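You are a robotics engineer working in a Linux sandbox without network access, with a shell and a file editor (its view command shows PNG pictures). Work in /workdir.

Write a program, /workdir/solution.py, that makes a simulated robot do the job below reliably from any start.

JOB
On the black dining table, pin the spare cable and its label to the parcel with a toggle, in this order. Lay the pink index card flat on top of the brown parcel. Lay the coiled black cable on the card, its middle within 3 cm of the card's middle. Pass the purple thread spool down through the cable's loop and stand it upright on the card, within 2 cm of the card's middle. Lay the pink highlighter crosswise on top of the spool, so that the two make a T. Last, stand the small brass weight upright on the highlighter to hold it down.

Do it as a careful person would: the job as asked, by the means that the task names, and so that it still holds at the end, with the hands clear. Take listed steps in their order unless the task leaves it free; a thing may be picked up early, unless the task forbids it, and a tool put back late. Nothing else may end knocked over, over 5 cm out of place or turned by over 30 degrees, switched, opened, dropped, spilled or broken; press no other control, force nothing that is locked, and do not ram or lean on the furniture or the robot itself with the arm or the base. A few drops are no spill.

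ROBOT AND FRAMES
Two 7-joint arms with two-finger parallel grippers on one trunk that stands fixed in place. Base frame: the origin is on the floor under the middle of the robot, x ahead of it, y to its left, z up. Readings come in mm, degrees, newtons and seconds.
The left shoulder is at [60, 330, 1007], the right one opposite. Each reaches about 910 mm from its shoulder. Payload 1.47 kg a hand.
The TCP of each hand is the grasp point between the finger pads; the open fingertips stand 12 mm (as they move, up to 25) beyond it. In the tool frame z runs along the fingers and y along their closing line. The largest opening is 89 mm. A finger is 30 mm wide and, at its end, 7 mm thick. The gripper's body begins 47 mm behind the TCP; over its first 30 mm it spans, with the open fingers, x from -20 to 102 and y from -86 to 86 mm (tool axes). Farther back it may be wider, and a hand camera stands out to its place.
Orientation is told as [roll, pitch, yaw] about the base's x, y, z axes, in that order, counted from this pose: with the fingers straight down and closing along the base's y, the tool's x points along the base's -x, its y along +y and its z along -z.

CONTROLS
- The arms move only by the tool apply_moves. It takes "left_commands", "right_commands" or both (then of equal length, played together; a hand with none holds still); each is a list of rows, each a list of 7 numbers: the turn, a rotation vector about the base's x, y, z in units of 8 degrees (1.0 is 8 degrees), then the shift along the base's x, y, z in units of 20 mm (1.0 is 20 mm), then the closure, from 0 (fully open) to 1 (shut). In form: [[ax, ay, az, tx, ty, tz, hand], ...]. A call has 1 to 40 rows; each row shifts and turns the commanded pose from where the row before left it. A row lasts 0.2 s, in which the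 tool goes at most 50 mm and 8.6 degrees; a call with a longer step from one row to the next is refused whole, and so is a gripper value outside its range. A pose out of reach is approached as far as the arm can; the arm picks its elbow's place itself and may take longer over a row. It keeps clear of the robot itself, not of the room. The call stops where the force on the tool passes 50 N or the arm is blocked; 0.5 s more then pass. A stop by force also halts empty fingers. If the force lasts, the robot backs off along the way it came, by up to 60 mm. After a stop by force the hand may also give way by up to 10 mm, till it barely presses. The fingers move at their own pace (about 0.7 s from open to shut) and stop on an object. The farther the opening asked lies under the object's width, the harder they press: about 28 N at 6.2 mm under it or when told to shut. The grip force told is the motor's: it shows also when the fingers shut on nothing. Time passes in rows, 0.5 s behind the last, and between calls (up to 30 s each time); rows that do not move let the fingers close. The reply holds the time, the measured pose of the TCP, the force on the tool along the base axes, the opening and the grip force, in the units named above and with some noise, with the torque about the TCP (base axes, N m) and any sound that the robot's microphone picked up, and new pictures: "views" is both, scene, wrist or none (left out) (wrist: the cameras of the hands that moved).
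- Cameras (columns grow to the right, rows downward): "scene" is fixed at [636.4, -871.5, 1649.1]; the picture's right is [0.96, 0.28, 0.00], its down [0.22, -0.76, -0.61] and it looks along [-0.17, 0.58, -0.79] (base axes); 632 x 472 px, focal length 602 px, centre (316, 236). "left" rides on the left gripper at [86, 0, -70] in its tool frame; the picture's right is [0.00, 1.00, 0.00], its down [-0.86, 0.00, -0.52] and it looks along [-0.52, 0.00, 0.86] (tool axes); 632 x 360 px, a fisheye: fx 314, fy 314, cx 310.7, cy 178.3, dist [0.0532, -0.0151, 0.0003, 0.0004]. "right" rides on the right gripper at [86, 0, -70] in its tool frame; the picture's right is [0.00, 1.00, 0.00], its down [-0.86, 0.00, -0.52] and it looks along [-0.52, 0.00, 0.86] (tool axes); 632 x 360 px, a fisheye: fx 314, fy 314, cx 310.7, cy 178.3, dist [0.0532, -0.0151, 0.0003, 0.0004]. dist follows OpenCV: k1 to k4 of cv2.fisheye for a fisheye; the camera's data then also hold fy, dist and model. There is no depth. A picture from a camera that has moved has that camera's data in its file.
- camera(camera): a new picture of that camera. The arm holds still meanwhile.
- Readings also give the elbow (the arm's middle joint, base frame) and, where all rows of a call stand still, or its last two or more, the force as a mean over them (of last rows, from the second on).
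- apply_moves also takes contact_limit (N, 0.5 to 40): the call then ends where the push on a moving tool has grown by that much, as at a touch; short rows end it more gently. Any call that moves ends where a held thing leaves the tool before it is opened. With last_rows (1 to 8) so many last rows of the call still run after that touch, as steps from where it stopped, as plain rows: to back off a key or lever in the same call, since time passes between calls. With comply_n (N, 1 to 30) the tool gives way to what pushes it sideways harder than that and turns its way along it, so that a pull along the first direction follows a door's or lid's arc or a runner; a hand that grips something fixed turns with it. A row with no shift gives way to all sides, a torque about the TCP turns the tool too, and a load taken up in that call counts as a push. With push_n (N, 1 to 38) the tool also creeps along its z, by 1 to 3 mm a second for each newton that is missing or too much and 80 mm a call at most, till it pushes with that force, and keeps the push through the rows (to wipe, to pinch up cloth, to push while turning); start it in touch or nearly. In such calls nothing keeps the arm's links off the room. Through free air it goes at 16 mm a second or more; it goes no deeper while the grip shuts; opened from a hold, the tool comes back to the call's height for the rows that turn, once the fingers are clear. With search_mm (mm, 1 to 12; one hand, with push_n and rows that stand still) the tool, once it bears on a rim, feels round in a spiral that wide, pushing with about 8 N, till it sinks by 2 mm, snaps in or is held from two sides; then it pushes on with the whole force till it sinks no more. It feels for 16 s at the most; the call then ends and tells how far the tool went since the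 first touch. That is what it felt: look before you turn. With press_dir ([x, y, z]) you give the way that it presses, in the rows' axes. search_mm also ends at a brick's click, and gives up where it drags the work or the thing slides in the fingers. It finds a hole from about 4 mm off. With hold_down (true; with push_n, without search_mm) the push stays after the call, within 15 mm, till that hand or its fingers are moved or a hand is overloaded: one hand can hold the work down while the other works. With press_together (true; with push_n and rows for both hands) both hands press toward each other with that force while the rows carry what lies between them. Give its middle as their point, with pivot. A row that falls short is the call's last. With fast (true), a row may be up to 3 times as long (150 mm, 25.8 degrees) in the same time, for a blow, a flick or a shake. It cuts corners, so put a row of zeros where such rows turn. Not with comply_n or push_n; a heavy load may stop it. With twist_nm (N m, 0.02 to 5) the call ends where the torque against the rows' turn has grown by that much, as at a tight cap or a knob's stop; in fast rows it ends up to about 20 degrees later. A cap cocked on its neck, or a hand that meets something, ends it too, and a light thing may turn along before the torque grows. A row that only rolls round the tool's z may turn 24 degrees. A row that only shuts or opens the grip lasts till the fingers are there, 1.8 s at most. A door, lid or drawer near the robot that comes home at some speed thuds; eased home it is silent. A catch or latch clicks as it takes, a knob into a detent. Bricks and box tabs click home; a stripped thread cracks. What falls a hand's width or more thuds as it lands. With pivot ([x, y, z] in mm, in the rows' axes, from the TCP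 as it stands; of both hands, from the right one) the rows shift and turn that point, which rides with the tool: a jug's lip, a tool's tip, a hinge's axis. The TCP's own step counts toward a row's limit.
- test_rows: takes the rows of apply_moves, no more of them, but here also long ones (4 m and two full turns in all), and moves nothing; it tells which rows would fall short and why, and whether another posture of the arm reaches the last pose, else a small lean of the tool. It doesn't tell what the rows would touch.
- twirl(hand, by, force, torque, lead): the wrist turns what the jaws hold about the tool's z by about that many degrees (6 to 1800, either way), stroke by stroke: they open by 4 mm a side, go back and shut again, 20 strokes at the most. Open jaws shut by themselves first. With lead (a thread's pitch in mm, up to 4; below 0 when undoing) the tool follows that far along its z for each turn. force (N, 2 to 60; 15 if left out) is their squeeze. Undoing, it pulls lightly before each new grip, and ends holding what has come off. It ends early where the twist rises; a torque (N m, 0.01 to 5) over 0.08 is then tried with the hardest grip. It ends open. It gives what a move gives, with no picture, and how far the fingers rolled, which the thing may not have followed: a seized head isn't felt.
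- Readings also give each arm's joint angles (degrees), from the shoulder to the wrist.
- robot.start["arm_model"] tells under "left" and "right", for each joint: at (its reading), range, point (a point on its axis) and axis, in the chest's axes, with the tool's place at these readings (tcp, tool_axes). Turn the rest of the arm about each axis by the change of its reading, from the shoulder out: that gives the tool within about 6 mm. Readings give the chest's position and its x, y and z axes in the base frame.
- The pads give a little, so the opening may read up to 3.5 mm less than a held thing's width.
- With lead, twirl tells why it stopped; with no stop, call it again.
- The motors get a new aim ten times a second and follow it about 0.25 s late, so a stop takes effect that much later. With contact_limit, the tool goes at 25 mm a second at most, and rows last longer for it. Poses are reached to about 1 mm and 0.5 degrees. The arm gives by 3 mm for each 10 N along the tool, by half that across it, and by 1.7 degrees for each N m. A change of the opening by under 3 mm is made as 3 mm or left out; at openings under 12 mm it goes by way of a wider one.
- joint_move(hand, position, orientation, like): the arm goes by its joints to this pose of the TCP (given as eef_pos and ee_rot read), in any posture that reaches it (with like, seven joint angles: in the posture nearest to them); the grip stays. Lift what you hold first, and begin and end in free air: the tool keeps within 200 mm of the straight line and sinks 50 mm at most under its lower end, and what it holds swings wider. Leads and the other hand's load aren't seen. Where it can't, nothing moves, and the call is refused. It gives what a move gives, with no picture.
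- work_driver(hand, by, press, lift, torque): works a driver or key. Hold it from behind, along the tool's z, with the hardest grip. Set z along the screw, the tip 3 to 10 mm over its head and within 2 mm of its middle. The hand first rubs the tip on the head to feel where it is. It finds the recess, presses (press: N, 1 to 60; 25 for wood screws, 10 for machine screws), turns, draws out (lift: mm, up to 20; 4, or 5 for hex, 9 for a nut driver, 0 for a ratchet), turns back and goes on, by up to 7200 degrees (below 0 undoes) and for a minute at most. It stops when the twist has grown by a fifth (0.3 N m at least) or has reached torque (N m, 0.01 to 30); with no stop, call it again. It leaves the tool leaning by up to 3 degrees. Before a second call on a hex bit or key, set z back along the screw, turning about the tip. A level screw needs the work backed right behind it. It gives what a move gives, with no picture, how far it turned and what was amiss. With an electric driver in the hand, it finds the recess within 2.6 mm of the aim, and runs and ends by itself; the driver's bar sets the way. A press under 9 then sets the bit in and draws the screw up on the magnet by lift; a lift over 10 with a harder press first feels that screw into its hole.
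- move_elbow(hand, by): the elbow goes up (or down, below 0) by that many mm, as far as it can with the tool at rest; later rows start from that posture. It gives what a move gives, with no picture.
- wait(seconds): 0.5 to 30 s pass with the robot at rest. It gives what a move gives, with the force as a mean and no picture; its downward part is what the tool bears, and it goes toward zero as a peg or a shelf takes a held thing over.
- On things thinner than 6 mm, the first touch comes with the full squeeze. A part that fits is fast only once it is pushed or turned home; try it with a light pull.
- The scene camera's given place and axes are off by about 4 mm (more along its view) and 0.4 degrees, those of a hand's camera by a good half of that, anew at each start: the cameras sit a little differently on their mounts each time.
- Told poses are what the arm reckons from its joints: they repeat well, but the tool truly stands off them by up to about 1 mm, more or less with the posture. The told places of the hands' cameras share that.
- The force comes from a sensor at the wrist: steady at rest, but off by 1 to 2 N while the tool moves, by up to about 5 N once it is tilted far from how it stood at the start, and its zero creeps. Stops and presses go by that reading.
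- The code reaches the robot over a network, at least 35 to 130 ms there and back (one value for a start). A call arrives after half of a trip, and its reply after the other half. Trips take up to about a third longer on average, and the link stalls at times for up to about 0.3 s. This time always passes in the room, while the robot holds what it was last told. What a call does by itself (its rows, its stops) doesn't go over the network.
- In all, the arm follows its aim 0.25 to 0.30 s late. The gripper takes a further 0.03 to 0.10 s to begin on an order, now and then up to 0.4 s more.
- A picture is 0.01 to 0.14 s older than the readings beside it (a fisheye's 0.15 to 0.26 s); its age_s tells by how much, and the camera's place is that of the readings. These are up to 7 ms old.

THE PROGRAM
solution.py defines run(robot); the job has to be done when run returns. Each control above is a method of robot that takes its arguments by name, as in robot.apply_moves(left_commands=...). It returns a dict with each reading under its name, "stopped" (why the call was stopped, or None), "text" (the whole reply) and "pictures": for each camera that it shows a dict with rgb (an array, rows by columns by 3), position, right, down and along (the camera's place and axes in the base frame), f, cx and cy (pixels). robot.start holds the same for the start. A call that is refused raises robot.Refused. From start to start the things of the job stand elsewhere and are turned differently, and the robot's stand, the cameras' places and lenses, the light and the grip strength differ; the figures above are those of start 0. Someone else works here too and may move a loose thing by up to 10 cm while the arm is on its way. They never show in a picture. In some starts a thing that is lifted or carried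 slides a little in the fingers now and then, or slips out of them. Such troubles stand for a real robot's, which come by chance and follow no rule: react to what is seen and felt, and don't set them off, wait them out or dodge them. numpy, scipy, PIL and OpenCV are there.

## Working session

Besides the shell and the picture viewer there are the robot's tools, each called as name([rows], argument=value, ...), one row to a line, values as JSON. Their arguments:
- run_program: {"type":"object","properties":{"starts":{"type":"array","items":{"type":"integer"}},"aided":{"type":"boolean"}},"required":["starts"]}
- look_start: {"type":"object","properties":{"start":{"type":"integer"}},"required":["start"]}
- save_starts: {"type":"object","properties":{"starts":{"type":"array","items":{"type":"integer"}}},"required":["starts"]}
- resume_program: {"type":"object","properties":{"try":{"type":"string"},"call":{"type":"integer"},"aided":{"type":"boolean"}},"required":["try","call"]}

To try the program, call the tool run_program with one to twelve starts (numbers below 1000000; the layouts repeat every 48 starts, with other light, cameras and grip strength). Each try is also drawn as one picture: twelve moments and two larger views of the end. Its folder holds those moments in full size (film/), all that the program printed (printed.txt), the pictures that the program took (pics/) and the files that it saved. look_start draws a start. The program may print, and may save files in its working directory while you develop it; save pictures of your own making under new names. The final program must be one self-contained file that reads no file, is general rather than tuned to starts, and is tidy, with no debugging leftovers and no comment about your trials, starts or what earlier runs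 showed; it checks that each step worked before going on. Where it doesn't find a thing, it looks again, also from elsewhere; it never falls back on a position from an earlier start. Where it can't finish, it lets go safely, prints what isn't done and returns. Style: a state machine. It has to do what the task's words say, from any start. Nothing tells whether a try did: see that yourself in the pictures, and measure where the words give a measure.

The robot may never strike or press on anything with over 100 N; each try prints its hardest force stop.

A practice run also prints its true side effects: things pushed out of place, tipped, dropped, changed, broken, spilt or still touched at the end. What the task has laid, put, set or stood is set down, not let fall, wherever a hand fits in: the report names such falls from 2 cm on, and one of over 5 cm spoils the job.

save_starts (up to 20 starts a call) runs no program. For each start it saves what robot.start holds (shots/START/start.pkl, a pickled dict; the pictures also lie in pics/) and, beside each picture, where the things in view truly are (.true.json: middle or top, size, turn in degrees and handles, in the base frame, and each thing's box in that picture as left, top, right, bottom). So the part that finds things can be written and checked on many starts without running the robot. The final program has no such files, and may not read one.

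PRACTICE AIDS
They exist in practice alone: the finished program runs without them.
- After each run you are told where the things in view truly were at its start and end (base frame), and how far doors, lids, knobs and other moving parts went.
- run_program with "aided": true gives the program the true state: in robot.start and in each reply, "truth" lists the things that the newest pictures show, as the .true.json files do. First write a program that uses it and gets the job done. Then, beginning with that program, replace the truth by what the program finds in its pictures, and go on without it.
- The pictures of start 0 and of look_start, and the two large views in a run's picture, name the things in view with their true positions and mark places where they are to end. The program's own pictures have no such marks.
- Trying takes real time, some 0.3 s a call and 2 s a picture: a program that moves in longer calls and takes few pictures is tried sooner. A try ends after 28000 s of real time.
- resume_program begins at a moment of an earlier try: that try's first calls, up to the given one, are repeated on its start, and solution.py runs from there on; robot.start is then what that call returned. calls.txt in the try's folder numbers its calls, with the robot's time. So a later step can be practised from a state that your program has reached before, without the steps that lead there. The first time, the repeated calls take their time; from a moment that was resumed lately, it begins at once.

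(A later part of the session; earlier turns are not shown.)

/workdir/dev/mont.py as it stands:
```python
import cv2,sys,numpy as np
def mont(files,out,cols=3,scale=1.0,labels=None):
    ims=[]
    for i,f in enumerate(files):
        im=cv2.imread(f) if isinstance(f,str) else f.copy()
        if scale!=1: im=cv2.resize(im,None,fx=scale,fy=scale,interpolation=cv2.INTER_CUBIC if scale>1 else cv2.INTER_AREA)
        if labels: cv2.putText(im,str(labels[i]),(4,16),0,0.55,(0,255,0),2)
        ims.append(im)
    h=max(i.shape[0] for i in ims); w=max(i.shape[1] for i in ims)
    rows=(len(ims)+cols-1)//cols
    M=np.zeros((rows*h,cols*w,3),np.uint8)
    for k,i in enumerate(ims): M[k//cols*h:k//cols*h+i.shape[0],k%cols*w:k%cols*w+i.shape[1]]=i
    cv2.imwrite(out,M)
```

```bash
cd /workdir/dev; cat job.py
```

```text
# ---------------------------------------------------------------- the job

ORDER = (CARD, CABLE, SPOOL, PEN, WEIGHT)
SURVEY_ORDER = (PARCEL, CARD, MARKER, PEN, CABLE, SPOOL, WEIGHT)
ELBOW_UP = np.array([0.0, 0, 0, 90, 0, 60, 0])
SWING_HEIGHT = TABLE_TOP + 210


class State(enum.Enum):
    SURVEY, LOCATE, SLIDE_CARD, PINCH_CARD, LAY_CARD, GRASP, SET_DOWN, CHECK, RECOVER, DONE, GIVE_UP = range(11)


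def sure_match(kind):
    return 0.35 if kind is CABLE else 0.55


class Job:
    """The state machine: each state is a method that returns the next one."""

    def __init__(self, robot):
        self.robot, self.arms = robot, [Arm(robot, side) for side in SIDES]
        self.scene, self.stack = None, [PARCEL]
        self.errand, self.in_the_way = CARD, None
        self.arm, self.pinch, self.goal, self.pen_arm, self.pen_pose = None, None, None, None, None
        self.visits = Counter()

    def run(self):
        state = State.SURVEY
        while state is not State.DONE:
            self.visits[state, len(self.stack)] += 1
            if self.visits[state, len(self.stack)] > (6 if state is State.RECOVER else 24):
                state = State.GIVE_UP
            try:
                log(self, state)
                state = getattr(self, state.name.lower())()
            except (Trouble, self.robot.Refused) as trouble:
                print(f"{self.errand.name}: {trouble}")
                state = State.DONE if state is State.GIVE_UP else State.RECOVER

    @property
    def things(self):
        return self.scene.things

    @property
    def wanted(self):
        return ORDER[len(self.stack) - 1]

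    # Getting about

    def park(self, arm):
        if not arm.parked:
            self.go(arm, Pose([330, 1.35 * arm.chain.shoulder[1], 1060], leaning(0, CAMERA_TILT)))
            arm.parked = True

    def travel(self, arm, goal, then=(), by_joints=False):
        for other in self.arms:
            if other is not arm:
                self.park(other)
        self.go(arm, goal, then, by_joints)

    def go(self, arm, goal, then=(), by_joints=False):
        """Up, across and down to a pose, in a posture from which the arm can go on through the poses `then`."""
        def raised(pose, z):
            return Pose(at_height(pose.p, max(z, pose.p[2])), pose.R)

        passing = [arm.pose.toward(goal, share) for share in np.linspace(0, 1, 20)]
        height = max(pose.p[2] + self.scene.headroom(arm.outermost(pose)) for pose in passing)
        route = [raised(arm.pose, height), raised(goal, height), goal]
        if by_joints or not arm.can_follow([*route, *then]):
            last = then[-1] if then else goal
            posture = self.scene.posture(arm, last, round(float(arm.gap)))[1]
            safe = max(SWING_HEIGHT, height + 70)
            ends = [raised(pose, safe) + way(arm.bearing(pose.p)) * min(0, 690 - apart(pose.p, arm.chain.shoulder))
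                    for pose in (arm.pose, goal)]
            arm.move(route[0], ends[0], step=30)
            arm.swing(ends[1], ELBOW_UP if posture is None else posture)
            route = route[1:]
            if not arm.can_follow([*route, *then]):
                raise Trouble(f"the {arm.side} arm cannot get there")
        for pose in route:
            if np.linalg.norm(pose.p - arm.pose.p) > 2 or np.linalg.norm(arm.pose.turn_to(pose)) > 1:
                arm.move(pose, step=30 if arm.load else 45)

    # Looking

    def look_at(self, point, turned=0.0, distance=240.0):
        found = self.scene.viewpoint(self.arms, point, distance, turned)
        if not found:
            raise Trouble("no camera can get a view of that place")
        arm, pose = found
        self.travel(arm, pose)
        return arm.look()

    def vacancy(self, kind):
        """A test of where on the table a thing of this kind could be."""
        def allowed(points):
            free = (self.scene.table.clearance(points) < -3) & (self.scene.table.depth(points) < LAMP_DEPTH + 90)
            for other, thing in self.things.items():
                if other is not kind:
                    free &= thing.clearance(points) > min(kind.width / 2, 20) - 6
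            return free
        return allowed

    def search_table(self, views, kinds):
        for kind in kinds:
            self.things.pop(kind, None)
        for kind in kinds:
            thing = search(views, kind, self.scene.table.front.out([260, 0, 0]), 560, 2.5, self.vacancy(kind))
            if thing.match > 0.6 * sure_match(kind):
                self.things[kind] = thing

    def refresh(self, view, kind, reach=14.0):
        """Measures a thing anew near where it is thought to be; tells whether it is there."""
        known = self.things[kind]
        near = reach < 30
        thing = search([view], kind, known.p, reach, 1.0 if near else 1.5, None if near else self.vacancy(kind),
                       known.yaw, 10 if near else None)
        if thing.match > sure_match(kind):
            self.things[kind] = thing
        log_seen(self, thing, reach)
        return thing.match > sure_match(kind)

    def find(self, kind):
        """Looks at a thing from close by; if it is not there, looks from other sides, and then over the whole table."""
        for attempt in range(3):
            for turned in (0, 45) if kind in self.things else ():
                view = self.look_at(self.things[kind].p + UP * kind.level, turned)
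                if self.refresh(view, kind) or self.refresh(view, kind, 130):
                    for other in [other for other in self.things if other is not kind and other not in self.stack[1:]]:
                        if apart(self.things[other].p, self.things[kind].p) < 150:
                            self.refresh(view, other)
                    return view
            if attempt < 2:
                spots = lattice([90, 260, 430], [-290, -100, 100, 290], [0]) + [40 * attempt, 30 * attempt, 0]
                self.search_table([self.look_at(spot, 30 * attempt, 330) for spot in self.scene.table.front.out(spots)], [kind])
        raise Trouble(f"the {kind.name} is nowhere to be seen")

    # The states

    def survey(self):
        views = []
        for arm in self.arms if self.visits[State.SURVEY, 1] % 2 else self.arms[::-1]:
            arm.set_gap(OPEN)
            arm.swing(with_camera_at(np.array([400, arm.chain.shoulder[1], 1200]), 0, 22), ELBOW_UP)
            views.append(arm.look())
        scene = Scene(Table(views))
        for arm in self.arms:
            side = np.sign(arm.chain.shoulder[1])
            for eye, lean in (([150, 250 * side, 400], 31), ([350, 190 * side, 320], 40)):
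                arm.move(with_camera_at(scene.table.front.out(eye), 0, lean))
                views.append(arm.look())
            self.scene = scene
            self.park(arm)
        scene.table = Table(views)
        self.search_table(views, SURVEY_ORDER)
        self.find(PARCEL)
        return State.LOCATE

    def locate(self):
        self.errand, self.in_the_way = self.in_the_way or self.wanted, None
        view = self.find(self.errand)
        if self.errand is not CARD:
            return State.GRASP
        self.scene.table.refine(view, self.things[CARD].p)
        found = CardPlanner(self.scene, self.arms).pinch_here()
        if not found:
            return State.SLIDE_CARD
        self.arm, self.pinch = found
        return State.PINCH_CARD

    def slide_card(self):
        card = self.things[CARD]
        end, blockers = CardPlanner(self.scene, self.arms).slide()
        if blockers:
            self.in_the_way = blockers[0]
            return State.LOCATE
        found = plan_slide(self.scene, self.arms, card, end)
        if not found:
            raise Trouble("neither hand can slide it from there")
        arm, hold = found
        arm.set_gap(SLIDE_GAP)
        self.travel(arm, card.pose @ hold + UP * 50, [card.pose @ hold, end @ hold])
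        seen = search([arm.look()], CARD, card.p, 10, 1.0, yaw=card.yaw, swing=6)
        log_seen(self, seen, 10)
        if seen.match < 0.25:
            return State.LOCATE
        start = card.pose @ hold
        arm.move(start + UP * 6, step=12)
        arm.settle(start + UP * 6)
        over = arm.feel_down(start, limit=2)
        if over is None or over > 5:
            raise Trouble("the fingers did not come down on it")
        push = dict(push_n=SLIDE_PUSH, press_dir=[0, 0, -1])
        arm.play(arm.rows([arm.pose] * 5, 1), **push)
        finish = end @ hold
        finish.p[2] = arm.pose.p[2]
        log_note(self, f"slide from {np.round(card.p)} {card.yaw:.0f} to {np.round(end.p)} {heading_of(end.R[:, 0]):.0f} over {over:.1f} start err {np.round(arm.pose.p - start.p, 1)} lean {np.degrees(np.arccos(-start.R[2, 2])):.0f} h {tool_heading(start):.0f}")
        stopped = arm.play(arm.rows([finish], 6, 2), **push)
        log_note(self, f"end err {np.round(arm.pose.p - finish.p, 1)} {np.round(finish.turn_to(arm.pose), 1)}")
        arm.move(arm.pose + UP * 40, step=10)
        self.things[CARD] = Thing(CARD, end)
        if stopped:
            raise Trouble(f"the slide was stopped: {stopped}")
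        return State.LOCATE

    def pinch_card(self):
        arm, grip, card = self.arm, GRIPS[CARD], self.things[CARD]
        above, before, pose = self.pinch.approach(card.pose)
        arm.set_gap(grip.opening)
        self.travel(arm, above, [before, pose], by_joints=True)
        seen = search([arm.look()], CARD, card.p, 10, 1.0, yaw=card.yaw, swing=6)
        log_seen(self, seen, 10)
        if seen.match < 0.3:
            return State.LOCATE
        arm.move(before, step=20)
        arm.settle(before)
        if arm.play(arm.rows([pose], 4), contact_limit=3):
            arm.move(before, above, step=20)
            raise Trouble("the fingers met something on the way to its side")
        arm.set_gap(grip.squeeze)
        log_note(self, f"gap {arm.gap}")
        if not arm.holds(grip):
            arm.set_gap(grip.opening)
            arm.move(before, above, step=20)
            raise Trouble("the fingers shut on nothing")
        arm.load = Thing(CARD, self.pinch.hold.inverse())
        del self.things[CARD]
        arm.move(arm.pose + UP * 30, step=8)
        return State.LAY_CARD

    def lay_card(self):
        arm, grip = self.arm, GRIPS[CARD]
        parcel = self.things[PARCEL]
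        cost, turn, pitch = plan_laying(self.scene, arm, self.pinch)
        if not np.isfinite(cost):
            raise Trouble("the parcel is out of this hand's reach")
        on_parcel = Pose(UP * PARCEL.height, about(2, turn))
        path = self.pinch.laying(parcel.pose @ on_parcel, parcel, pitch)
        self.travel(arm, path[0] + UP * HOVER, path)
        seen = search([arm.look()], PARCEL, parcel.p, 12, 1.0, yaw=parcel.yaw, swing=6)
        log_seen(self, seen, 12)
        arm.settle(path[0] + UP * HOVER)
        over = arm.feel_down(path[0], beyond=3)
        log_note(self, f"over {over} gap {arm.gap}")
        arm.set_gap(grip.release)
        arm.load = None
        self.things[CARD] = Thing(CARD, parcel.pose @ on_parcel)
        arm.move(*path[1:], step=5)
        arm.move(path[-1] + UP * 40, step=15)
        return State.CHECK

    def stack_goals(self, arm, hold):
        """Where the thing that is wanted next may go on the stack."""
        card, kind = self.things[CARD], self.wanted
        if kind is CABLE:
            return [(cost + 15 * abs(goal.R[:, 0] @ card.pose.R[:, 1]), goal + goal.R[:, 0] * -6)
                    for cost, goal in facing(arm, hold, at_height(card.p, card.top))]
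        if kind is SPOOL:
            return facing(arm, hold, at_height(self.things[CABLE].p, card.top))
        spool = self.things[SPOOL]
        if kind is PEN:
            return facing(arm, hold, at_height(spool.p, spool.top))
        pen = self.things[PEN]
        goal = Pose(pen.pose.out([pen.pose.into(spool.p)[0], 0, PEN.height]), about(2, tool_heading(self.pen_pose) - tool_heading(hold)))
        return [(np.linalg.norm((goal @ hold).turn_to(self.pen_pose)), goal)] if arm is self.pen_arm else []

    def table_goals(self, arm, hold):
        """Free places on the table that both arms reach."""
        spots = self.scene.free_spots(self.errand)
        costs = np.max([np.linalg.norm(spots - other.chain.shoulder, axis=1) for other in self.arms], 0) / 2
        return [(costs[i] + cost, goal) for i in np.argsort(costs)[:3] for cost, goal in facing(arm, hold, spots[i], (-30, 0, 30))]

    def grasp(self):
        kind = self.errand
        thing, grip = self.things[kind], GRIPS[kind]
        found = plan_carry(self.scene, self.arms, thing, self.stack_goals) if kind is self.wanted else None
        self.to_stack = bool(found)
        found = found or plan_carry(self.scene, self.arms, thing, self.table_goals)
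        if not found:
            raise Trouble("neither hand can take it where it lies")
        arm, hold, self.goal = found
        self.arm, above = arm, UP * (kind.height - grip.low + 14)
        arm.set_gap(grip.opening)
        self.travel(arm, thing.pose @ hold + above, [thing.pose @ hold])
        seen = search([arm.look()], kind, thing.p, 10, 0.7, yaw=thing.yaw, swing=6)
        log_seen(self, seen, 10)
        if seen.match < 0.6 * sure_match(kind):
            return State.LOCATE
        pose = seen.pose @ hold
        arm.settle(pose + above)
        if arm.play(arm.rows([pose], 3), contact_limit=2.5) and arm.pose.p[2] > pose.p[2] + 3:
            raise Trouble("a finger met something on the way down")
        arm.set_gap(grip.squeeze)
        log_note(self, f"gap {arm.gap} err {np.round(arm.pose.p - pose.p, 1)} lean {np.degrees(np.arccos(-pose.R[2, 2])):.0f} heading {tool_heading(pose):.0f} {arm.side}")
        if not arm.holds(grip):
            raise Trouble("the fingers did not shut on it")
        arm.load = Thing(kind, (hold + UP * (arm.pose.p[2] - pose.p[2])).inverse())
        del self.things[kind]
        arm.move(arm.pose + UP * 20, step=8)
        return State.SET_DOWN

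    def set_down(self):
        arm, kind, goal = self.arm, self.errand, self.goal
        grip = GRIPS[kind]
        pose, above = goal @ arm.load.pose.inverse(), UP * (HOVER if kind is SPOOL else 12)
        self.travel(arm, pose + above, [pose])
        view = arm.look()
        carried = Thing(kind, arm.pose @ arm.load.pose)
        seen = search([view], kind, carried.p, 10, 0.5, yaw=carried.yaw, swing=6)
        log_note(self, f"in hand {seen.match:.2f} {np.round(about(2, -tool_heading(pose)) @ (seen.p - carried.p), 2)} {seen.yaw - carried.yaw:.1f} gap {arm.gap}")
        if kind is PEN:
            arm.camera_error += (seen.p - carried.p) @ arm.pose.R[:, 1]
        for anchor in self.stack[1:]:
            known = self.things[anchor]
            seen = search([view], anchor, known.p, 8, 0.7, yaw=known.yaw, swing=4)
            log_note(self, f"anchor {anchor.name} {seen.match:.2f} {np.round(about(2, -tool_heading(pose)) @ (seen.p - known.p), 2)} {seen.yaw - known.yaw:.1f}")
        if kind is WEIGHT and self.to_stack:
            log_note(self, f"pen by sight {(seen.p - self.pen_pose.p) @ self.pen_pose.R[:, 1]:.2f}")
            pose = pose + self.pen_pose.R[:, 1] * ((self.pen_pose.p - pose.p) @ self.pen_pose.R[:, 1])
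        arm.settle(pose + above)
        over = arm.feel_down(pose)
        log_note(self, f"over {over} err {np.round(about(2, -tool_heading(pose)) @ (arm.pose.p - pose.p), 2)}")
        if kind is PEN:
            self.pen_arm, self.pen_pose = arm, arm.pose
        arm.set_gap(grip.release)
        self.things[kind], arm.load = Thing(kind, goal), None
        if kind in (PEN, WEIGHT):
            arm.look()
            arm.set_gap(grip.opening)
        arm.move(arm.pose + UP * (kind.height - grip.low + 14), step=8)
        return State.CHECK if self.to_stack else State.LOCATE

    def check(self):
        kind = self.errand
        view = self.look_at(self.things[kind].p + UP * kind.level, distance=210)
        for layer in self.stack:
            self.refresh(view, layer)
        if not self.refresh(view, kind, 25):
            print("CHECK FAILED", kind.name)
        self.stack.append(kind)
        if kind is not WEIGHT:
            return State.LOCATE
        for arm in self.arms:
            self.park(arm)
        return State.DONE

    def recover(self):
        for arm in self.arms:
            arm.look()
        return State.GIVE_UP

    def give_up(self):
        print("Not done:", ", ".join(kind.name for kind in ORDER if kind not in self.stack))
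        return State.DONE


def run(robot):
    Job(robot).run()
```

```bash
cd /workdir/dev; cat tail.py xlib.py x1.py build.py t_plan2.py t_plan.py t_survey.py data.py m.py; ls ../runs
```

```text
# ---- development only
NAMES={'index card':CARD,'small parcel':PARCEL,'coiled cable':CABLE,'thread spool':SPOOL,'highlighter':PEN,'brass weight':WEIGHT}
TRUTH={}; CLOCK=[0]; CALLS=[0]; LOG=[]
def out(*a):
    LOG.append(' '.join(str(x) for x in a)); open('log.txt','a').write(LOG[-1]+'\n')
class Spy:
    def __init__(s,r): s.r=r; s.start=r.start; s.Refused=r.Refused; s.see(r.start)
    def see(s,o):
        CLOCK[0]=o.get('clock',CLOCK[0])
        for t in o.get('truth') or []:
            if t['name'] in NAMES:
                k=NAMES[t['name']]; old=TRUTH.get(k); TRUTH[k]=t
                if old and (np.abs(np.subtract(old['centre'],t['centre'])).max()>1.5 or abs(old['tilt']-t['tilt'])>2): out('      T',t['name'],t['centre'],'yaw',t['yaw'],'tilt',t['tilt'],t['foot_top_z'])
        if o.get('stopped') and 'as much as was asked' not in str(o['stopped']): out('      stop:',o['stopped'])
        for l in str(o.get('text','')).split('\n'):
            if 'sound' in l.lower() or 'microphone' in l.lower(): out('      ',l[:200])
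        return o
    def __getattr__(s,n):
        def f(**k):
            CALLS[0]+=1; o=getattr(s.r,n)(**k)
            if n=='test_rows' and 'fall short' in o['text']: out('      test:',o['text'][:260].replace('\n',' '))
            if n=='joint_move': out('      swing to',o[k['hand']+'_joint angles'])
            if n=='camera': out('      pic',CALLS[0],k['camera'])
            return s.see(o)
        return f
def true_p(k):
    t=TRUTH[k]; p=np.array(t['centre'],float)
    return p-about(2,t['yaw'])@[19.5,-2.5,0] if k is CABLE else p
def log(job,state): out('%s %s  t=%.0f call %d'%(state.name,job.errand.name,CLOCK[0],CALLS[0]))
def log_note(job,text): out('   ',text)
def log_seen(job,th,reach):
    e=''
    if th.kind in TRUTH: e='err %s %.1f'%(np.round((th.p-true_p(th.kind))[:2],1),wrap(th.yaw-TRUTH[th.kind]['yaw'],th.kind.period) if th.kind.period else 0)
    out('    seen',th.kind.name,'r%d'%reach,'m%.2f'%th.match,np.round(th.p),'%.0f'%th.yaw,e)
_print=print
def print(*a): out('!!',*a); _print(*a)
def run(robot):
    import time; t0=time.process_time()
    Job(Spy(robot)).run()
    out('end t=%.0f calls %d cpu %.0f'%(CLOCK[0],CALLS[0],time.process_time()-t0))
def fake_table(near,right,ang=2.0):
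    T=Table.__new__(Table); f=Pose([near,0,740],about(2,ang))
    T.rims=[Pose(f.p,about(2,ang+180)),Pose(f.out([70,right-2.4,0]),about(2,ang+270)),Pose(f.out([70,right+895,0]),about(2,ang+90))]
    T.front=Pose(f.out([0,right+446,0]),f.R); return T
def true_thing(k):
    t=TRUTH[k]; return standing(k,at_height(true_p(k),t['foot_top_z'][0]),t['yaw'])
def resumed(robot,start):
    import pickle,json
    robot=Spy(robot); job=Job(robot); job.scene=Scene(fake_table(*pickle.load(open('/workdir/dev/tables.pkl','rb'))[start%48]))
    for t in json.load(open('/workdir/shots/%d/pics/000_scene.true.json'%(start%48)))['things']:
        if t['name'] in NAMES: TRUTH[NAMES[t['name']]]=t
    robot.camera(camera='scene')
    for k in TRUTH: job.things[k]=true_thing(k)
    for a in job.arms: a.parked=abs(a.pose.p[0]-330)<5 and abs(a.pose.p[2]-1060)<5; a.closure=float(1-a.gap/89)
    return job
def rel(k,ref):
    d=true_thing(ref).pose.into(true_thing(k).p); return '%s in %s: %s yaw %.0f tilt %s foot %s'%(k.name,ref.name,np.round(d[:2]),wrap(TRUTH[k]['yaw']-TRUTH[ref]['yaw'],180),TRUTH[k]['tilt'],TRUTH[k]['foot_top_z'])
def run(robot):
    job=resumed(robot,5); arm=job.arms[1]; arm.closure=1.0; card=job.things.pop(CARD); parcel=job.things[PARCEL]
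    pinch=Pinch(0,0,90); arm.load=Thing(CARD,pinch.hold.inverse()); _print(np.round((arm.pose@arm.load.pose).p-card.p,1))
    path=pinch.laying(parcel.pose@Pose(UP*35,about(2,0)),parcel,36)
    job.travel(arm,path[0]+UP*HOVER,path); arm.settle(path[0]+UP*HOVER)
    def show(t): job.robot.camera(camera='scene'); _print(t,rel(CARD,PARCEL))
    show(('over',arm.feel_down(path[0],beyond=6)))
    arm.set_gap(26); show('open'); arm.load=None
    for p in path[1:]: arm.move(p,step=5); show('arc')
    arm.move(path[-1]+UP*40,step=15)
    job.things[CARD]=true_thing(CARD)
    for f,d in ((4,[15,0,0]),(8,[-15,0,0]),(3,[0,15,0]),(6,[0,-15,0])):
        card=true_thing(CARD); end=card.pose+parcel.pose.R@d
        arm,hold=plan_slide(job.scene,job.arms,card,end); arm.set_gap(40); start=card.pose@hold
        job.travel(arm,start+UP*8); arm.feel_down(start)
        push=dict(push_n=f,press_dir=[0,0,-1]); arm.play(arm.rows([arm.pose]*4,1),**push)
        arm.play(arm.rows([arm.pose+(end.p-card.p)],3),**push); arm.move(arm.pose+UP*30,step=10); show((f,d,TRUTH[PARCEL]['centre']))
#!/usr/bin/env python3
import os,sys
D='/workdir/dev/'
PARTS=['core','things','sight','arm','plan','job']
def source(): return '\n\n'.join(open(D+p+'.py').read() for p in PARTS if os.path.exists(D+p+'.py'))
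def load():
    if '_all' in sys.modules: return sys.modules['_all']
    src=source(); open(D+'_all.py','w').write(src)
    sys.path.insert(0,D); import _all; return _all
if __name__=='__main__':
    s=source()
    for extra in sys.argv[1:]: s+='\n\n'+open(D+extra+'.py').read()
    open('/workdir/solution.py','w').write(s); print(len(s.splitlines()),'lines')
from t_plan import *
tabs=pickle.load(open('/workdir/dev/tables.pkl','rb'))
def scene_for(s):
    t=truth(s); sc=Scene(make_table(*tabs[s]))
    for k,kind in K.items():
        if k in t: sc.things[kind]=standing(kind,tp(t,k),t[k]['yaw'])
    if MARKER not in sc.things: sc.things[MARKER]=standing(MARKER,sc.table.front.out([470,110,0]),90)
    r=FakeRobot(s); return sc,[Arm(r,h) for h in SIDES]
if __name__=='__main__':
  ims=[]
  for s in [int(a) for a in sys.argv[1:]] or range(48):
    sc,arms=scene_for(s); t0=time.time(); txt=''
    X,Y=np.meshgrid(np.arange(1000,150,-4.),np.arange(500,-750,-4.),indexing='ij'); G=np.stack([X,Y,X*0+740],-1)
    im=np.where(sc.table.clearance(G)<0,60,120).astype(np.uint8)[...,None].repeat(3,2)
    for o in sc.things.values(): im[o.clearance(G)<0]=(200,200,200)
    ok=None
    for i in range(7):
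        cp=CardPlanner(sc,arms); ok=cp.pinch_here()
        if ok: break
        try: end,bl=cp.slide()
        except Trouble as e: txt+=' '+str(e); break
        sl=plan_slide(sc,arms,sc.things[CARD],end)
        txt+=' >%.0f/%.0f%s%s'%(apart(end.p,sc.things[CARD].p),wrap(heading_of(end.R[:,0])-sc.things[CARD].yaw),sl[0].side[0] if sl else 'NONE',[b.name for b in bl] or '')
        sc.things[CARD]=Thing(CARD,end); im[np.abs(sc.things[CARD].clearance(G))<2]=(255,100,255)
    if ok:
        arm,p=ok; tool=sc.things[CARD].pose@p.hold; c,q=sc.posture(arm,tool,26); lay=plan_laying(sc,arm,p)
        txt+=' | %s side%d off%.0f roll%d skew%d h%.0f c%.0f lay %.0f t%d p%d'%(arm.side[0],p.side,p.offset,p.roll,p.skew,heading_of(tool.R[:,2]),c,*lay)
        for x in tool.out(hand_points(26)[0]): cv2.circle(im,(int((500-x[1])/4),int((1000-x[0])/4)),1,(0,255,0))
    else: txt+=' NO PINCH'
    print(s,'%.0fs'%(time.time()-t0),txt,flush=True); cv2.putText(im,str(s),(5,20),0,.6,(0,255,255),2); ims.append(im)
  mont(ims,'/workdir/view/a.png',6,1)
import sys,time,pickle; sys.path.insert(0,'/workdir/dev')
from data import *; from mont import *; import build; S=build.load()
from _all import *
from t_survey import K,tp
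class FakeRobot:
    def __init__(s,n): s.start=pickle.load(open('/workdir/shots/%d/start.pkl'%n,'rb'))
class SceneView(View):
    def __init__(self,c):
        self.data=c; self.rgb=np.asarray(c['rgb'],np.float32); self.pose=Pose(c["position"], np.column_stack([c[k] for k in ("right", "down", "along")])); self.free=np.ones(self.rgb.shape[:2],np.float32)
    def pixels(self,P):
        from lib0 import project
        return project(self.data,P).astype(np.float32)
def make_table(near,right,ang=2.0):
    T=Table.__new__(Table); f=Pose([near,0,740],about(2,ang)); 
    T.rims=[Pose(f.p,about(2,ang+180)),Pose(f.out([70,right-2.4,0]),about(2,ang+270)),Pose(f.out([70,right+895,0]),about(2,ang+90))]
    T.front=Pose(f.out([0,right+446,0]),f.R); return T
if __name__=='__main__':
    out={}
    for s in range(48):
        c=load_pic('/workdir/shots/%d/pics/000_scene.png'%s); v=SceneView(c)
        P=Patch([v],[420,0,740],750,2.5)
        near=max((rim_line(P,[x,0,740],182,500,(14,1))[2],x) for x in (240,290,340,387,436,485))
        right=max((rim_line(P,[near[1]+120,y,740],272,160,(14,0))[2]+rim_line(P,[near[1]+120,y+896,740],92,160,(14,0))[2],y) for y in (-516,-466,-416,-366))
        out[s]=(near[1],right[1]); print(s,out[s],'%.1f %.1f'%(near[0],right[0]),end=' | ')
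    pickle.dump(out,open('/workdir/dev/tables.pkl','wb'))
import sys,time; sys.path.insert(0,'/workdir/dev')
from data import *; from mont import *; import build; S=build.load()
from _all import *
K={'parcel':PARCEL,'card':CARD,'pen':MARKER,'highlighter':PEN,'cable':CABLE,'spool':SPOOL,'weight':WEIGHT}
def tp(t,k):
    p=np.array(t[k]['centre'],float)
    if k=='cable': p=p-about(2,t[k]['yaw'])@[19.5,-2.5,0]
    p[2]=740; return p
if __name__=='__main__':
  ims=[]
  for s,d in runs(11):
    t=truth(s); views=[View(load_pic(x),89) for x in pics(d)[3:7]]
    t0=time.time(); T=Table(views); txt=''
    found={}
    for k,kind in K.items():
        def allowed(g):
            ok=(T.clearance(g)<0)&(T.depth(g)<660)
            for o in found.values(): ok&=o.clearance(g)>kind.width/2-3
            return ok
        mid=(T.rims[1].p+T.rims[2].p)/2-T.rims[0].R[:,0]*250
        th=search(views,kind,mid,560,2.5,allowed)
        second=search(views,kind,mid,560,2.5,lambda g:allowed(g)&(th.clearance(g)>kind.width/2+10))
        found[k]=th
        e=apart(th.p,tp(t,k)) if k in t else -1
        txt+=' %s %.0f/%.0f %.2f|%.2f'%(k[:4],e,wrap(th.yaw-t[k]['yaw'],kind.period) if kind.period and k in t else 0,th.match,second.match)
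    print(s,'%.0fs'%(time.time()-t0),'tab %.0f %.0f %.0f %.1f m%.1f'%(T.rims[0].p[0],T.rims[1].p[1],T.rims[2].p[1],wrap(heading_of(T.rims[0].R[:,0])-180),T.match),txt)
    P=Patch(views,[620,0,740],620,2.5); im=np.ascontiguousarray(P.rgb[...,::-1]).astype(np.uint8)
    cv2.drawContours(im,cv2.findContours((T.clearance(P.grid)<0).astype(np.uint8),1,1)[0],-1,(0,255,0))
    for o in found.values(): cv2.drawContours(im,cv2.findContours((o.clearance(P.grid)<4).astype(np.uint8),1,1)[0],-1,(255,255,0))
    ims.append(np.ascontiguousarray(im.transpose(1,0,2)[::-1,::-1][60:420]))
  mont(ims,'/workdir/view/a.png',4,.95)
import glob,json,cv2,numpy as np,re
def load_pic(f):
    c=json.load(open(f[:-4]+'.json'))
    for k in ('position','right','down','along','dist'):
        if k in c: c[k]=np.array(c[k],float)
    c['rgb']=cv2.imread(f)[...,::-1].copy(); c['file']=f
    return c
def truth(start):
    return {t['name'].split()[-1]:t for t in json.load(open('/workdir/shots/%d/pics/000_scene.true.json'%(start%48)))['things']}
def runs(n):
    ds=glob.glob('/workdir/runs/%03d_start*'%n)
    return sorted((int(re.findall(r'start(\d+)',d)[0]),d) for d in ds)
def pics(d,cam='*'): return sorted(glob.glob(d+'/pics/*_%s.png'%cam),key=lambda f:(int(f.split('/')[-1].split('_')[0]),f))
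#!/usr/bin/env python3
# usage: m.py run [cam] [first] [last] [cols] [scale]
import sys,glob; sys.path.insert(0,'/workdir/dev')
from mont import *
a=sys.argv[1:]+[None]*6
d=sorted(glob.glob('/workdir/runs/%03d_*'%int(a[0])))[0]
f=sorted(glob.glob(d+'/pics/*_%s.png'%(a[1] or '*')))
f=[x for x in f if int(a[2] or 1)<=int(x.split('/')[-1].split('_')[0])<=int(a[3] or 9999)]
mont(f,'/workdir/view/a.png',int(a[4] or 3),float(a[5] or 1),[x.split('/')[-1][:-4] for x in f]); print(len(f))
004_start3
005_start3
006_start3
007_start3
008_start3
009_start3
010_start3
011_start0
011_start10
011_start13
011_start15
011_start2
011_start24
011_start28
011_start31
011_start34
011_start4
011_start47
011_start57
012_start5
013_start5
014_start5
015_start5
016_start5
```

View /workdir/start0/pics/000_scene.png

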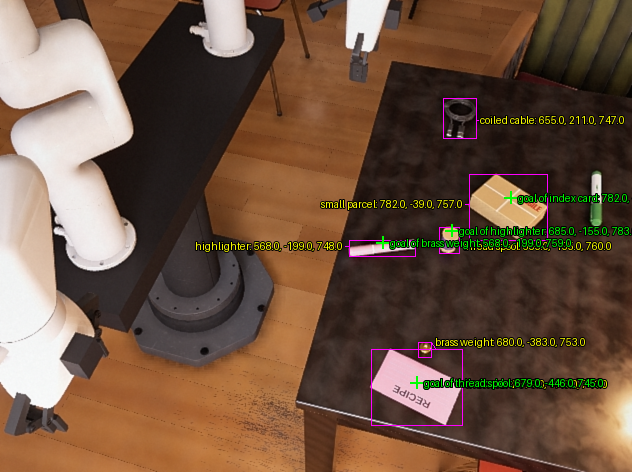

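```bash
cd /workdir; grep -n "" runs/013_start5/log.txt | sed -n '95,200p' | cut -c1-170; ls runs/013_start5/pics | tr '\n' ' '
```

```text
95:      pic 134 left
96:    seen parcel r14 m0.39 [804.  66. 740.] 62 err [1.7 2. ] -0.2
97:    seen index card r14 m0.63 [818.  91. 775.] 62 err [3.1 2.7] -0.1
98:    seen cable r25 m0.56 [816.  96. 777.] -80 err [0.8 2.2] -1.1
99:LOCATE cable  t=193 call 134
100:      pic 137 left
101:    seen spool r14 m0.95 [ 523. -244.  740.] 0 err [2.9 2.3] 0.0
102:GRASP spool  t=197 call 137
103:      pic 141 left
104:    seen spool r10 m0.88 [ 520. -243.  740.] 0 err [0.2 3. ] 0.0
105:      T thread spool [522.0, -244.0, 760.0] yaw -130.0 tilt 0 [740.0, 780.0]
106:    gap 30.0 err [0.5 0.8 0. ] lean 31 heading -45 left
107:      T thread spool [522.0, -244.0, 780.0] yaw -130.0 tilt 0 [760.0, 800.0]
108:SET_DOWN spool  t=208 call 145
109:      T thread spool [522.0, -244.0, 823.0] yaw -130.0 tilt 0 [803.0, 843.0]
110:      T thread spool [818.0, 93.0, 823.0] yaw -102.0 tilt 0 [803.0, 843.0]
111:      T thread spool [817.0, 96.0, 819.0] yaw -102.0 tilt 0 [799.0, 839.0]
112:      pic 150 left
113:    in hand 0.33 [1.48 3.89 0.  ] 0.0 gap 30.0
114:    anchor index card 0.45 [-0.37  0.24  0.  ] 0.7
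115:    anchor cable 0.37 [-1.28  0.4   0.  ] 0.7
116:      T thread spool [818.0, 95.0, 816.0] yaw -102.0 tilt 0 [796.0, 836.0]
117:      T thread spool [817.0, 95.0, 811.0] yaw -102.0 tilt 0 [791.0, 831.0]
118:      T thread spool [818.0, 96.0, 807.0] yaw -102.0 tilt 0 [787.0, 827.0]
119:      T thread spool [817.0, 94.0, 804.0] yaw -102.0 tilt 0 [784.0, 824.0]
120:      T thread spool [818.0, 95.0, 799.0] yaw -102.0 tilt 0 [779.0, 819.0]
121:      T thread spool [817.0, 96.0, 797.0] yaw -102.0 tilt 0 [777.0, 817.0]
122:    over 0.20000000000004547 err [-0.19  0.13  0.2 ]
123:CHECK spool  t=228 call 160
124:      pic 163 left
125:    seen parcel r14 m0.60 [803.  67. 740.] 62 err [0.8 2.7] -0.2
126:    seen index card r14 m0.66 [817.  91. 775.] 62 err [1.6 2.8] -0.2
127:    seen cable r14 m0.54 [814.  96. 777.] -80 err [-0.8  2.4] -0.6
128:    seen spool r25 m0.92 [818.  98. 777.] 28 err [1.2 3.3] 0.0
129:LOCATE spool  t=230 call 163
130:      pic 166 left
131:    seen highlighter r14 m0.86 [596.  80. 740.] -38 err [0.7 3.4] -0.5
132:GRASP highlighter  t=233 call 166
133:      pic 171 left
134:    seen highlighter r10 m0.85 [594.  82. 740.] -38 err [-1.5  4.9] -0.5
135:      T highlighter [597.0, 79.0, 749.0] yaw -39.0 tilt 7 [739.0, 758.0]
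136:    gap 16.0 err [ 0.2  0.4 -0.4] lean 31 heading -38 left
137:      T highlighter [596.0, 79.0, 768.0] yaw -39.0 tilt 7 [759.0, 778.0]
138:SET_DOWN highlighter  t=243 call 175
139:      T highlighter [596.0, 80.0, 838.0] yaw -39.0 tilt 7 [829.0, 848.0]
140:      T highlighter [823.0, 96.0, 837.0] yaw -18.0 tilt 7 [827.0, 847.0]
141:      pic 179 left
142:    in hand 0.36 [5.35 3.5  0.  ] -1.4 gap 16.0
143:    anchor index card 0.38 [1.13 0.81 0.  ] 0.6
144:    anchor cable 0.27 [-1.22 -0.46  0.  ] 2.5
145:    anchor spool 0.01 [-2.92 -8.04  0.  ] 0.0
146:      T highlighter [823.0, 97.0, 833.0] yaw -18.0 tilt 8 [824.0, 843.0]
147:      T highlighter [822.0, 96.0, 830.0] yaw -18.0 tilt 7 [820.0, 840.0]
148:      T highlighter [823.0, 97.0, 827.0] yaw -17.0 tilt 7 [817.0, 837.0]
149:      T highlighter [822.0, 97.0, 825.0] yaw -18.0 tilt 8 [815.0, 835.0]
150:    over -0.09999999999990905 err [ 0.01 -0.4  -0.1 ]
151:      T highlighter [822.0, 95.0, 825.0] yaw -18.0 tilt 1 [816.0, 834.0]
152:      pic 187 left
153:CHECK highlighter  t=259 call 189
154:      pic 192 left
155:    seen parcel r14 m0.30 [803.  64. 740.] 62 err [ 0.7 -0.2] -0.1
156:    seen index card r14 m0.47 [817.  88. 775.] 62 err [2.  0.2] -0.0
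157:    seen cable r14 m0.33 [815.  93. 777.] -80 err [ 0.5 -0.3] -1.3
158:    seen spool r14 m0.13 [808.  83. 777.] 28 err [ -9.1 -12.1] 0.0
159:    seen highlighter r25 m0.70 [821.  96. 817.] -18 err [-1.3  0.7] 0.1
160:LOCATE highlighter  t=261 call 192
161:      pic 195 left
162:    seen weight r14 m0.79 [827. -73. 740.] 0 err [-1.6 -2.4] 0.0
163:    seen parcel r14 m0.15 [803.  64. 740.] 62 err [ 1.  -0.4] -0.2
164:    seen green marker r14 m0.84 [901.  36. 740.] -91 
165:GRASP weight  t=264 call 195
166:      pic 200 left
167:    seen weight r10 m0.71 [829. -72. 740.] 0 err [ 0.3 -0.6] 0.0
168:    gap 18.6 err [ 0.9 -0.   0.8] lean 52 heading -15 left
169:      T brass weight [828.0, -72.0, 772.0] yaw 33.0 tilt 0 [758.0, 785.0]
170:SET_DOWN weight  t=276 call 205
171:      T brass weight [829.0, -71.0, 860.0] yaw 33.0 tilt 0 [847.0, 874.0]
172:      T brass weight [816.0, 97.0, 859.0] yaw 31.0 tilt 0 [846.0, 873.0]
173:      pic 209 left
174:    in hand 0.26 [-1.66  1.98  0.  ] 0.0 gap 18.6
175:    anchor index card 0.12 [ 1.24 -0.38  0.  ] 0.3
176:    anchor cable 0.18 [ 1.3  -0.16  0.  ] 0.1
177:    anchor spool 0.07 [3.88 1.58 0.  ] 0.0
178:    anchor highlighter 0.33 [4.55 1.99 0.  ] 0.3
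179:    pen by sight -0.78
180:      T brass weight [818.0, 99.0, 854.0] yaw 31.0 tilt 0 [841.0, 868.0]
181:      T brass weight [817.0, 98.0, 851.0] yaw 31.0 tilt 0 [837.0, 864.0]
182:      T brass weight [816.0, 98.0, 849.0] yaw 31.0 tilt 0 [835.0, 862.0]
183:      T brass weight [818.0, 98.0, 847.0] yaw 31.0 tilt 0 [834.0, 861.0]
184:    over -0.6960902871351209 err [ 0.17  0.43 -0.7 ]
185:      T highlighter [821.0, 95.0, 825.0] yaw -18.0 tilt 3 [816.0, 835.0]
186:      T brass weight [818.0, 101.0, 846.0] yaw 29.0 tilt 15 [829.0, 862.0]
187:      pic 217 left
188:      T highlighter [822.0, 97.0, 825.0] yaw -18.0 tilt 12 [815.0, 836.0]
189:      T brass weight [820.0, 109.0, 843.0] yaw 27.0 tilt 30 [825.0, 862.0]
190:      T coiled cable [817.0, 76.0, 784.0] yaw -78.0 tilt 0 [777.0, 791.0]
191:      T thread spool [819.0, 99.0, 797.0] yaw -100.0 tilt 0 [777.0, 817.0]
192:      T highlighter [826.0, 105.0, 825.0] yaw -18.0 tilt 72 [814.0, 836.0]
193:      T brass weight [849.0, 237.0, 753.0] yaw 39.0 tilt 0 [740.0, 767.0]
194:CHECK weight  t=292 call 219
195:      pic 222 left
196:    seen parcel r14 m0.46 [804.  63. 740.] 62 err [ 1.7 -0.7] -0.3
197:    seen index card r14 m0.44 [819.  88. 775.] 63 err [3.7 0.5] 0.5
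198:    seen cable r14 m0.38 [813.  92. 777.] -75 err [-2.7 -3.4] 2.6
199:    seen spool r14 m0.40 [821.  99. 777.] 28 err [ 2.  -0.4] 0.0
200:    seen highlighter r14 m0.72 [825. 106. 817.] -17 err [-0.6  0.6] 0.5
000_left.json 000_left.png 000_right.json 000_right.png 000_scene.json 000_scene.png 003_left.json 003_left.png 007_right.json 007_right.png 010_left.json 010_left.png 012_left.json 012_left.png 017_right.json 017_right.png 019_right.json 019_right.png 026_left.json 026_left.png 032_right.json 032_right.png 037_right.json 037_right.png 050_right.json 050_right.png 055_right.json 055_right.png 070_right.json 070_right.png 075_right.json 075_right.png 088_right.json 088_right.png 095_right.json 095_right.png 107_right.json 107_right.png 128_right.json 128_right.png 131_right.json 131_right.png 139_left.json 139_left.png 148_left.json 148_left.png 159_left.json 159_left.png 163_left.json 163_left.png 167_left.json 167_left.png 177_left.json 177_left.png 191_left.json 191_left.png 195_left.json 195_left.png 200_left.json 200_left.png 209_left.json 209_left.png 217_left.json 217_left.png 223_left.json 223_left.png 226_left.json 226_left.png 231_left.json 231_left.png 241_left.json 241_left.png 250_left.json 250_left.png 255_left.json 255_left.png 
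```

```bash
cd /workdir; python3 dev/m.py 13 left 200 250 3 1
```

```text
8
```

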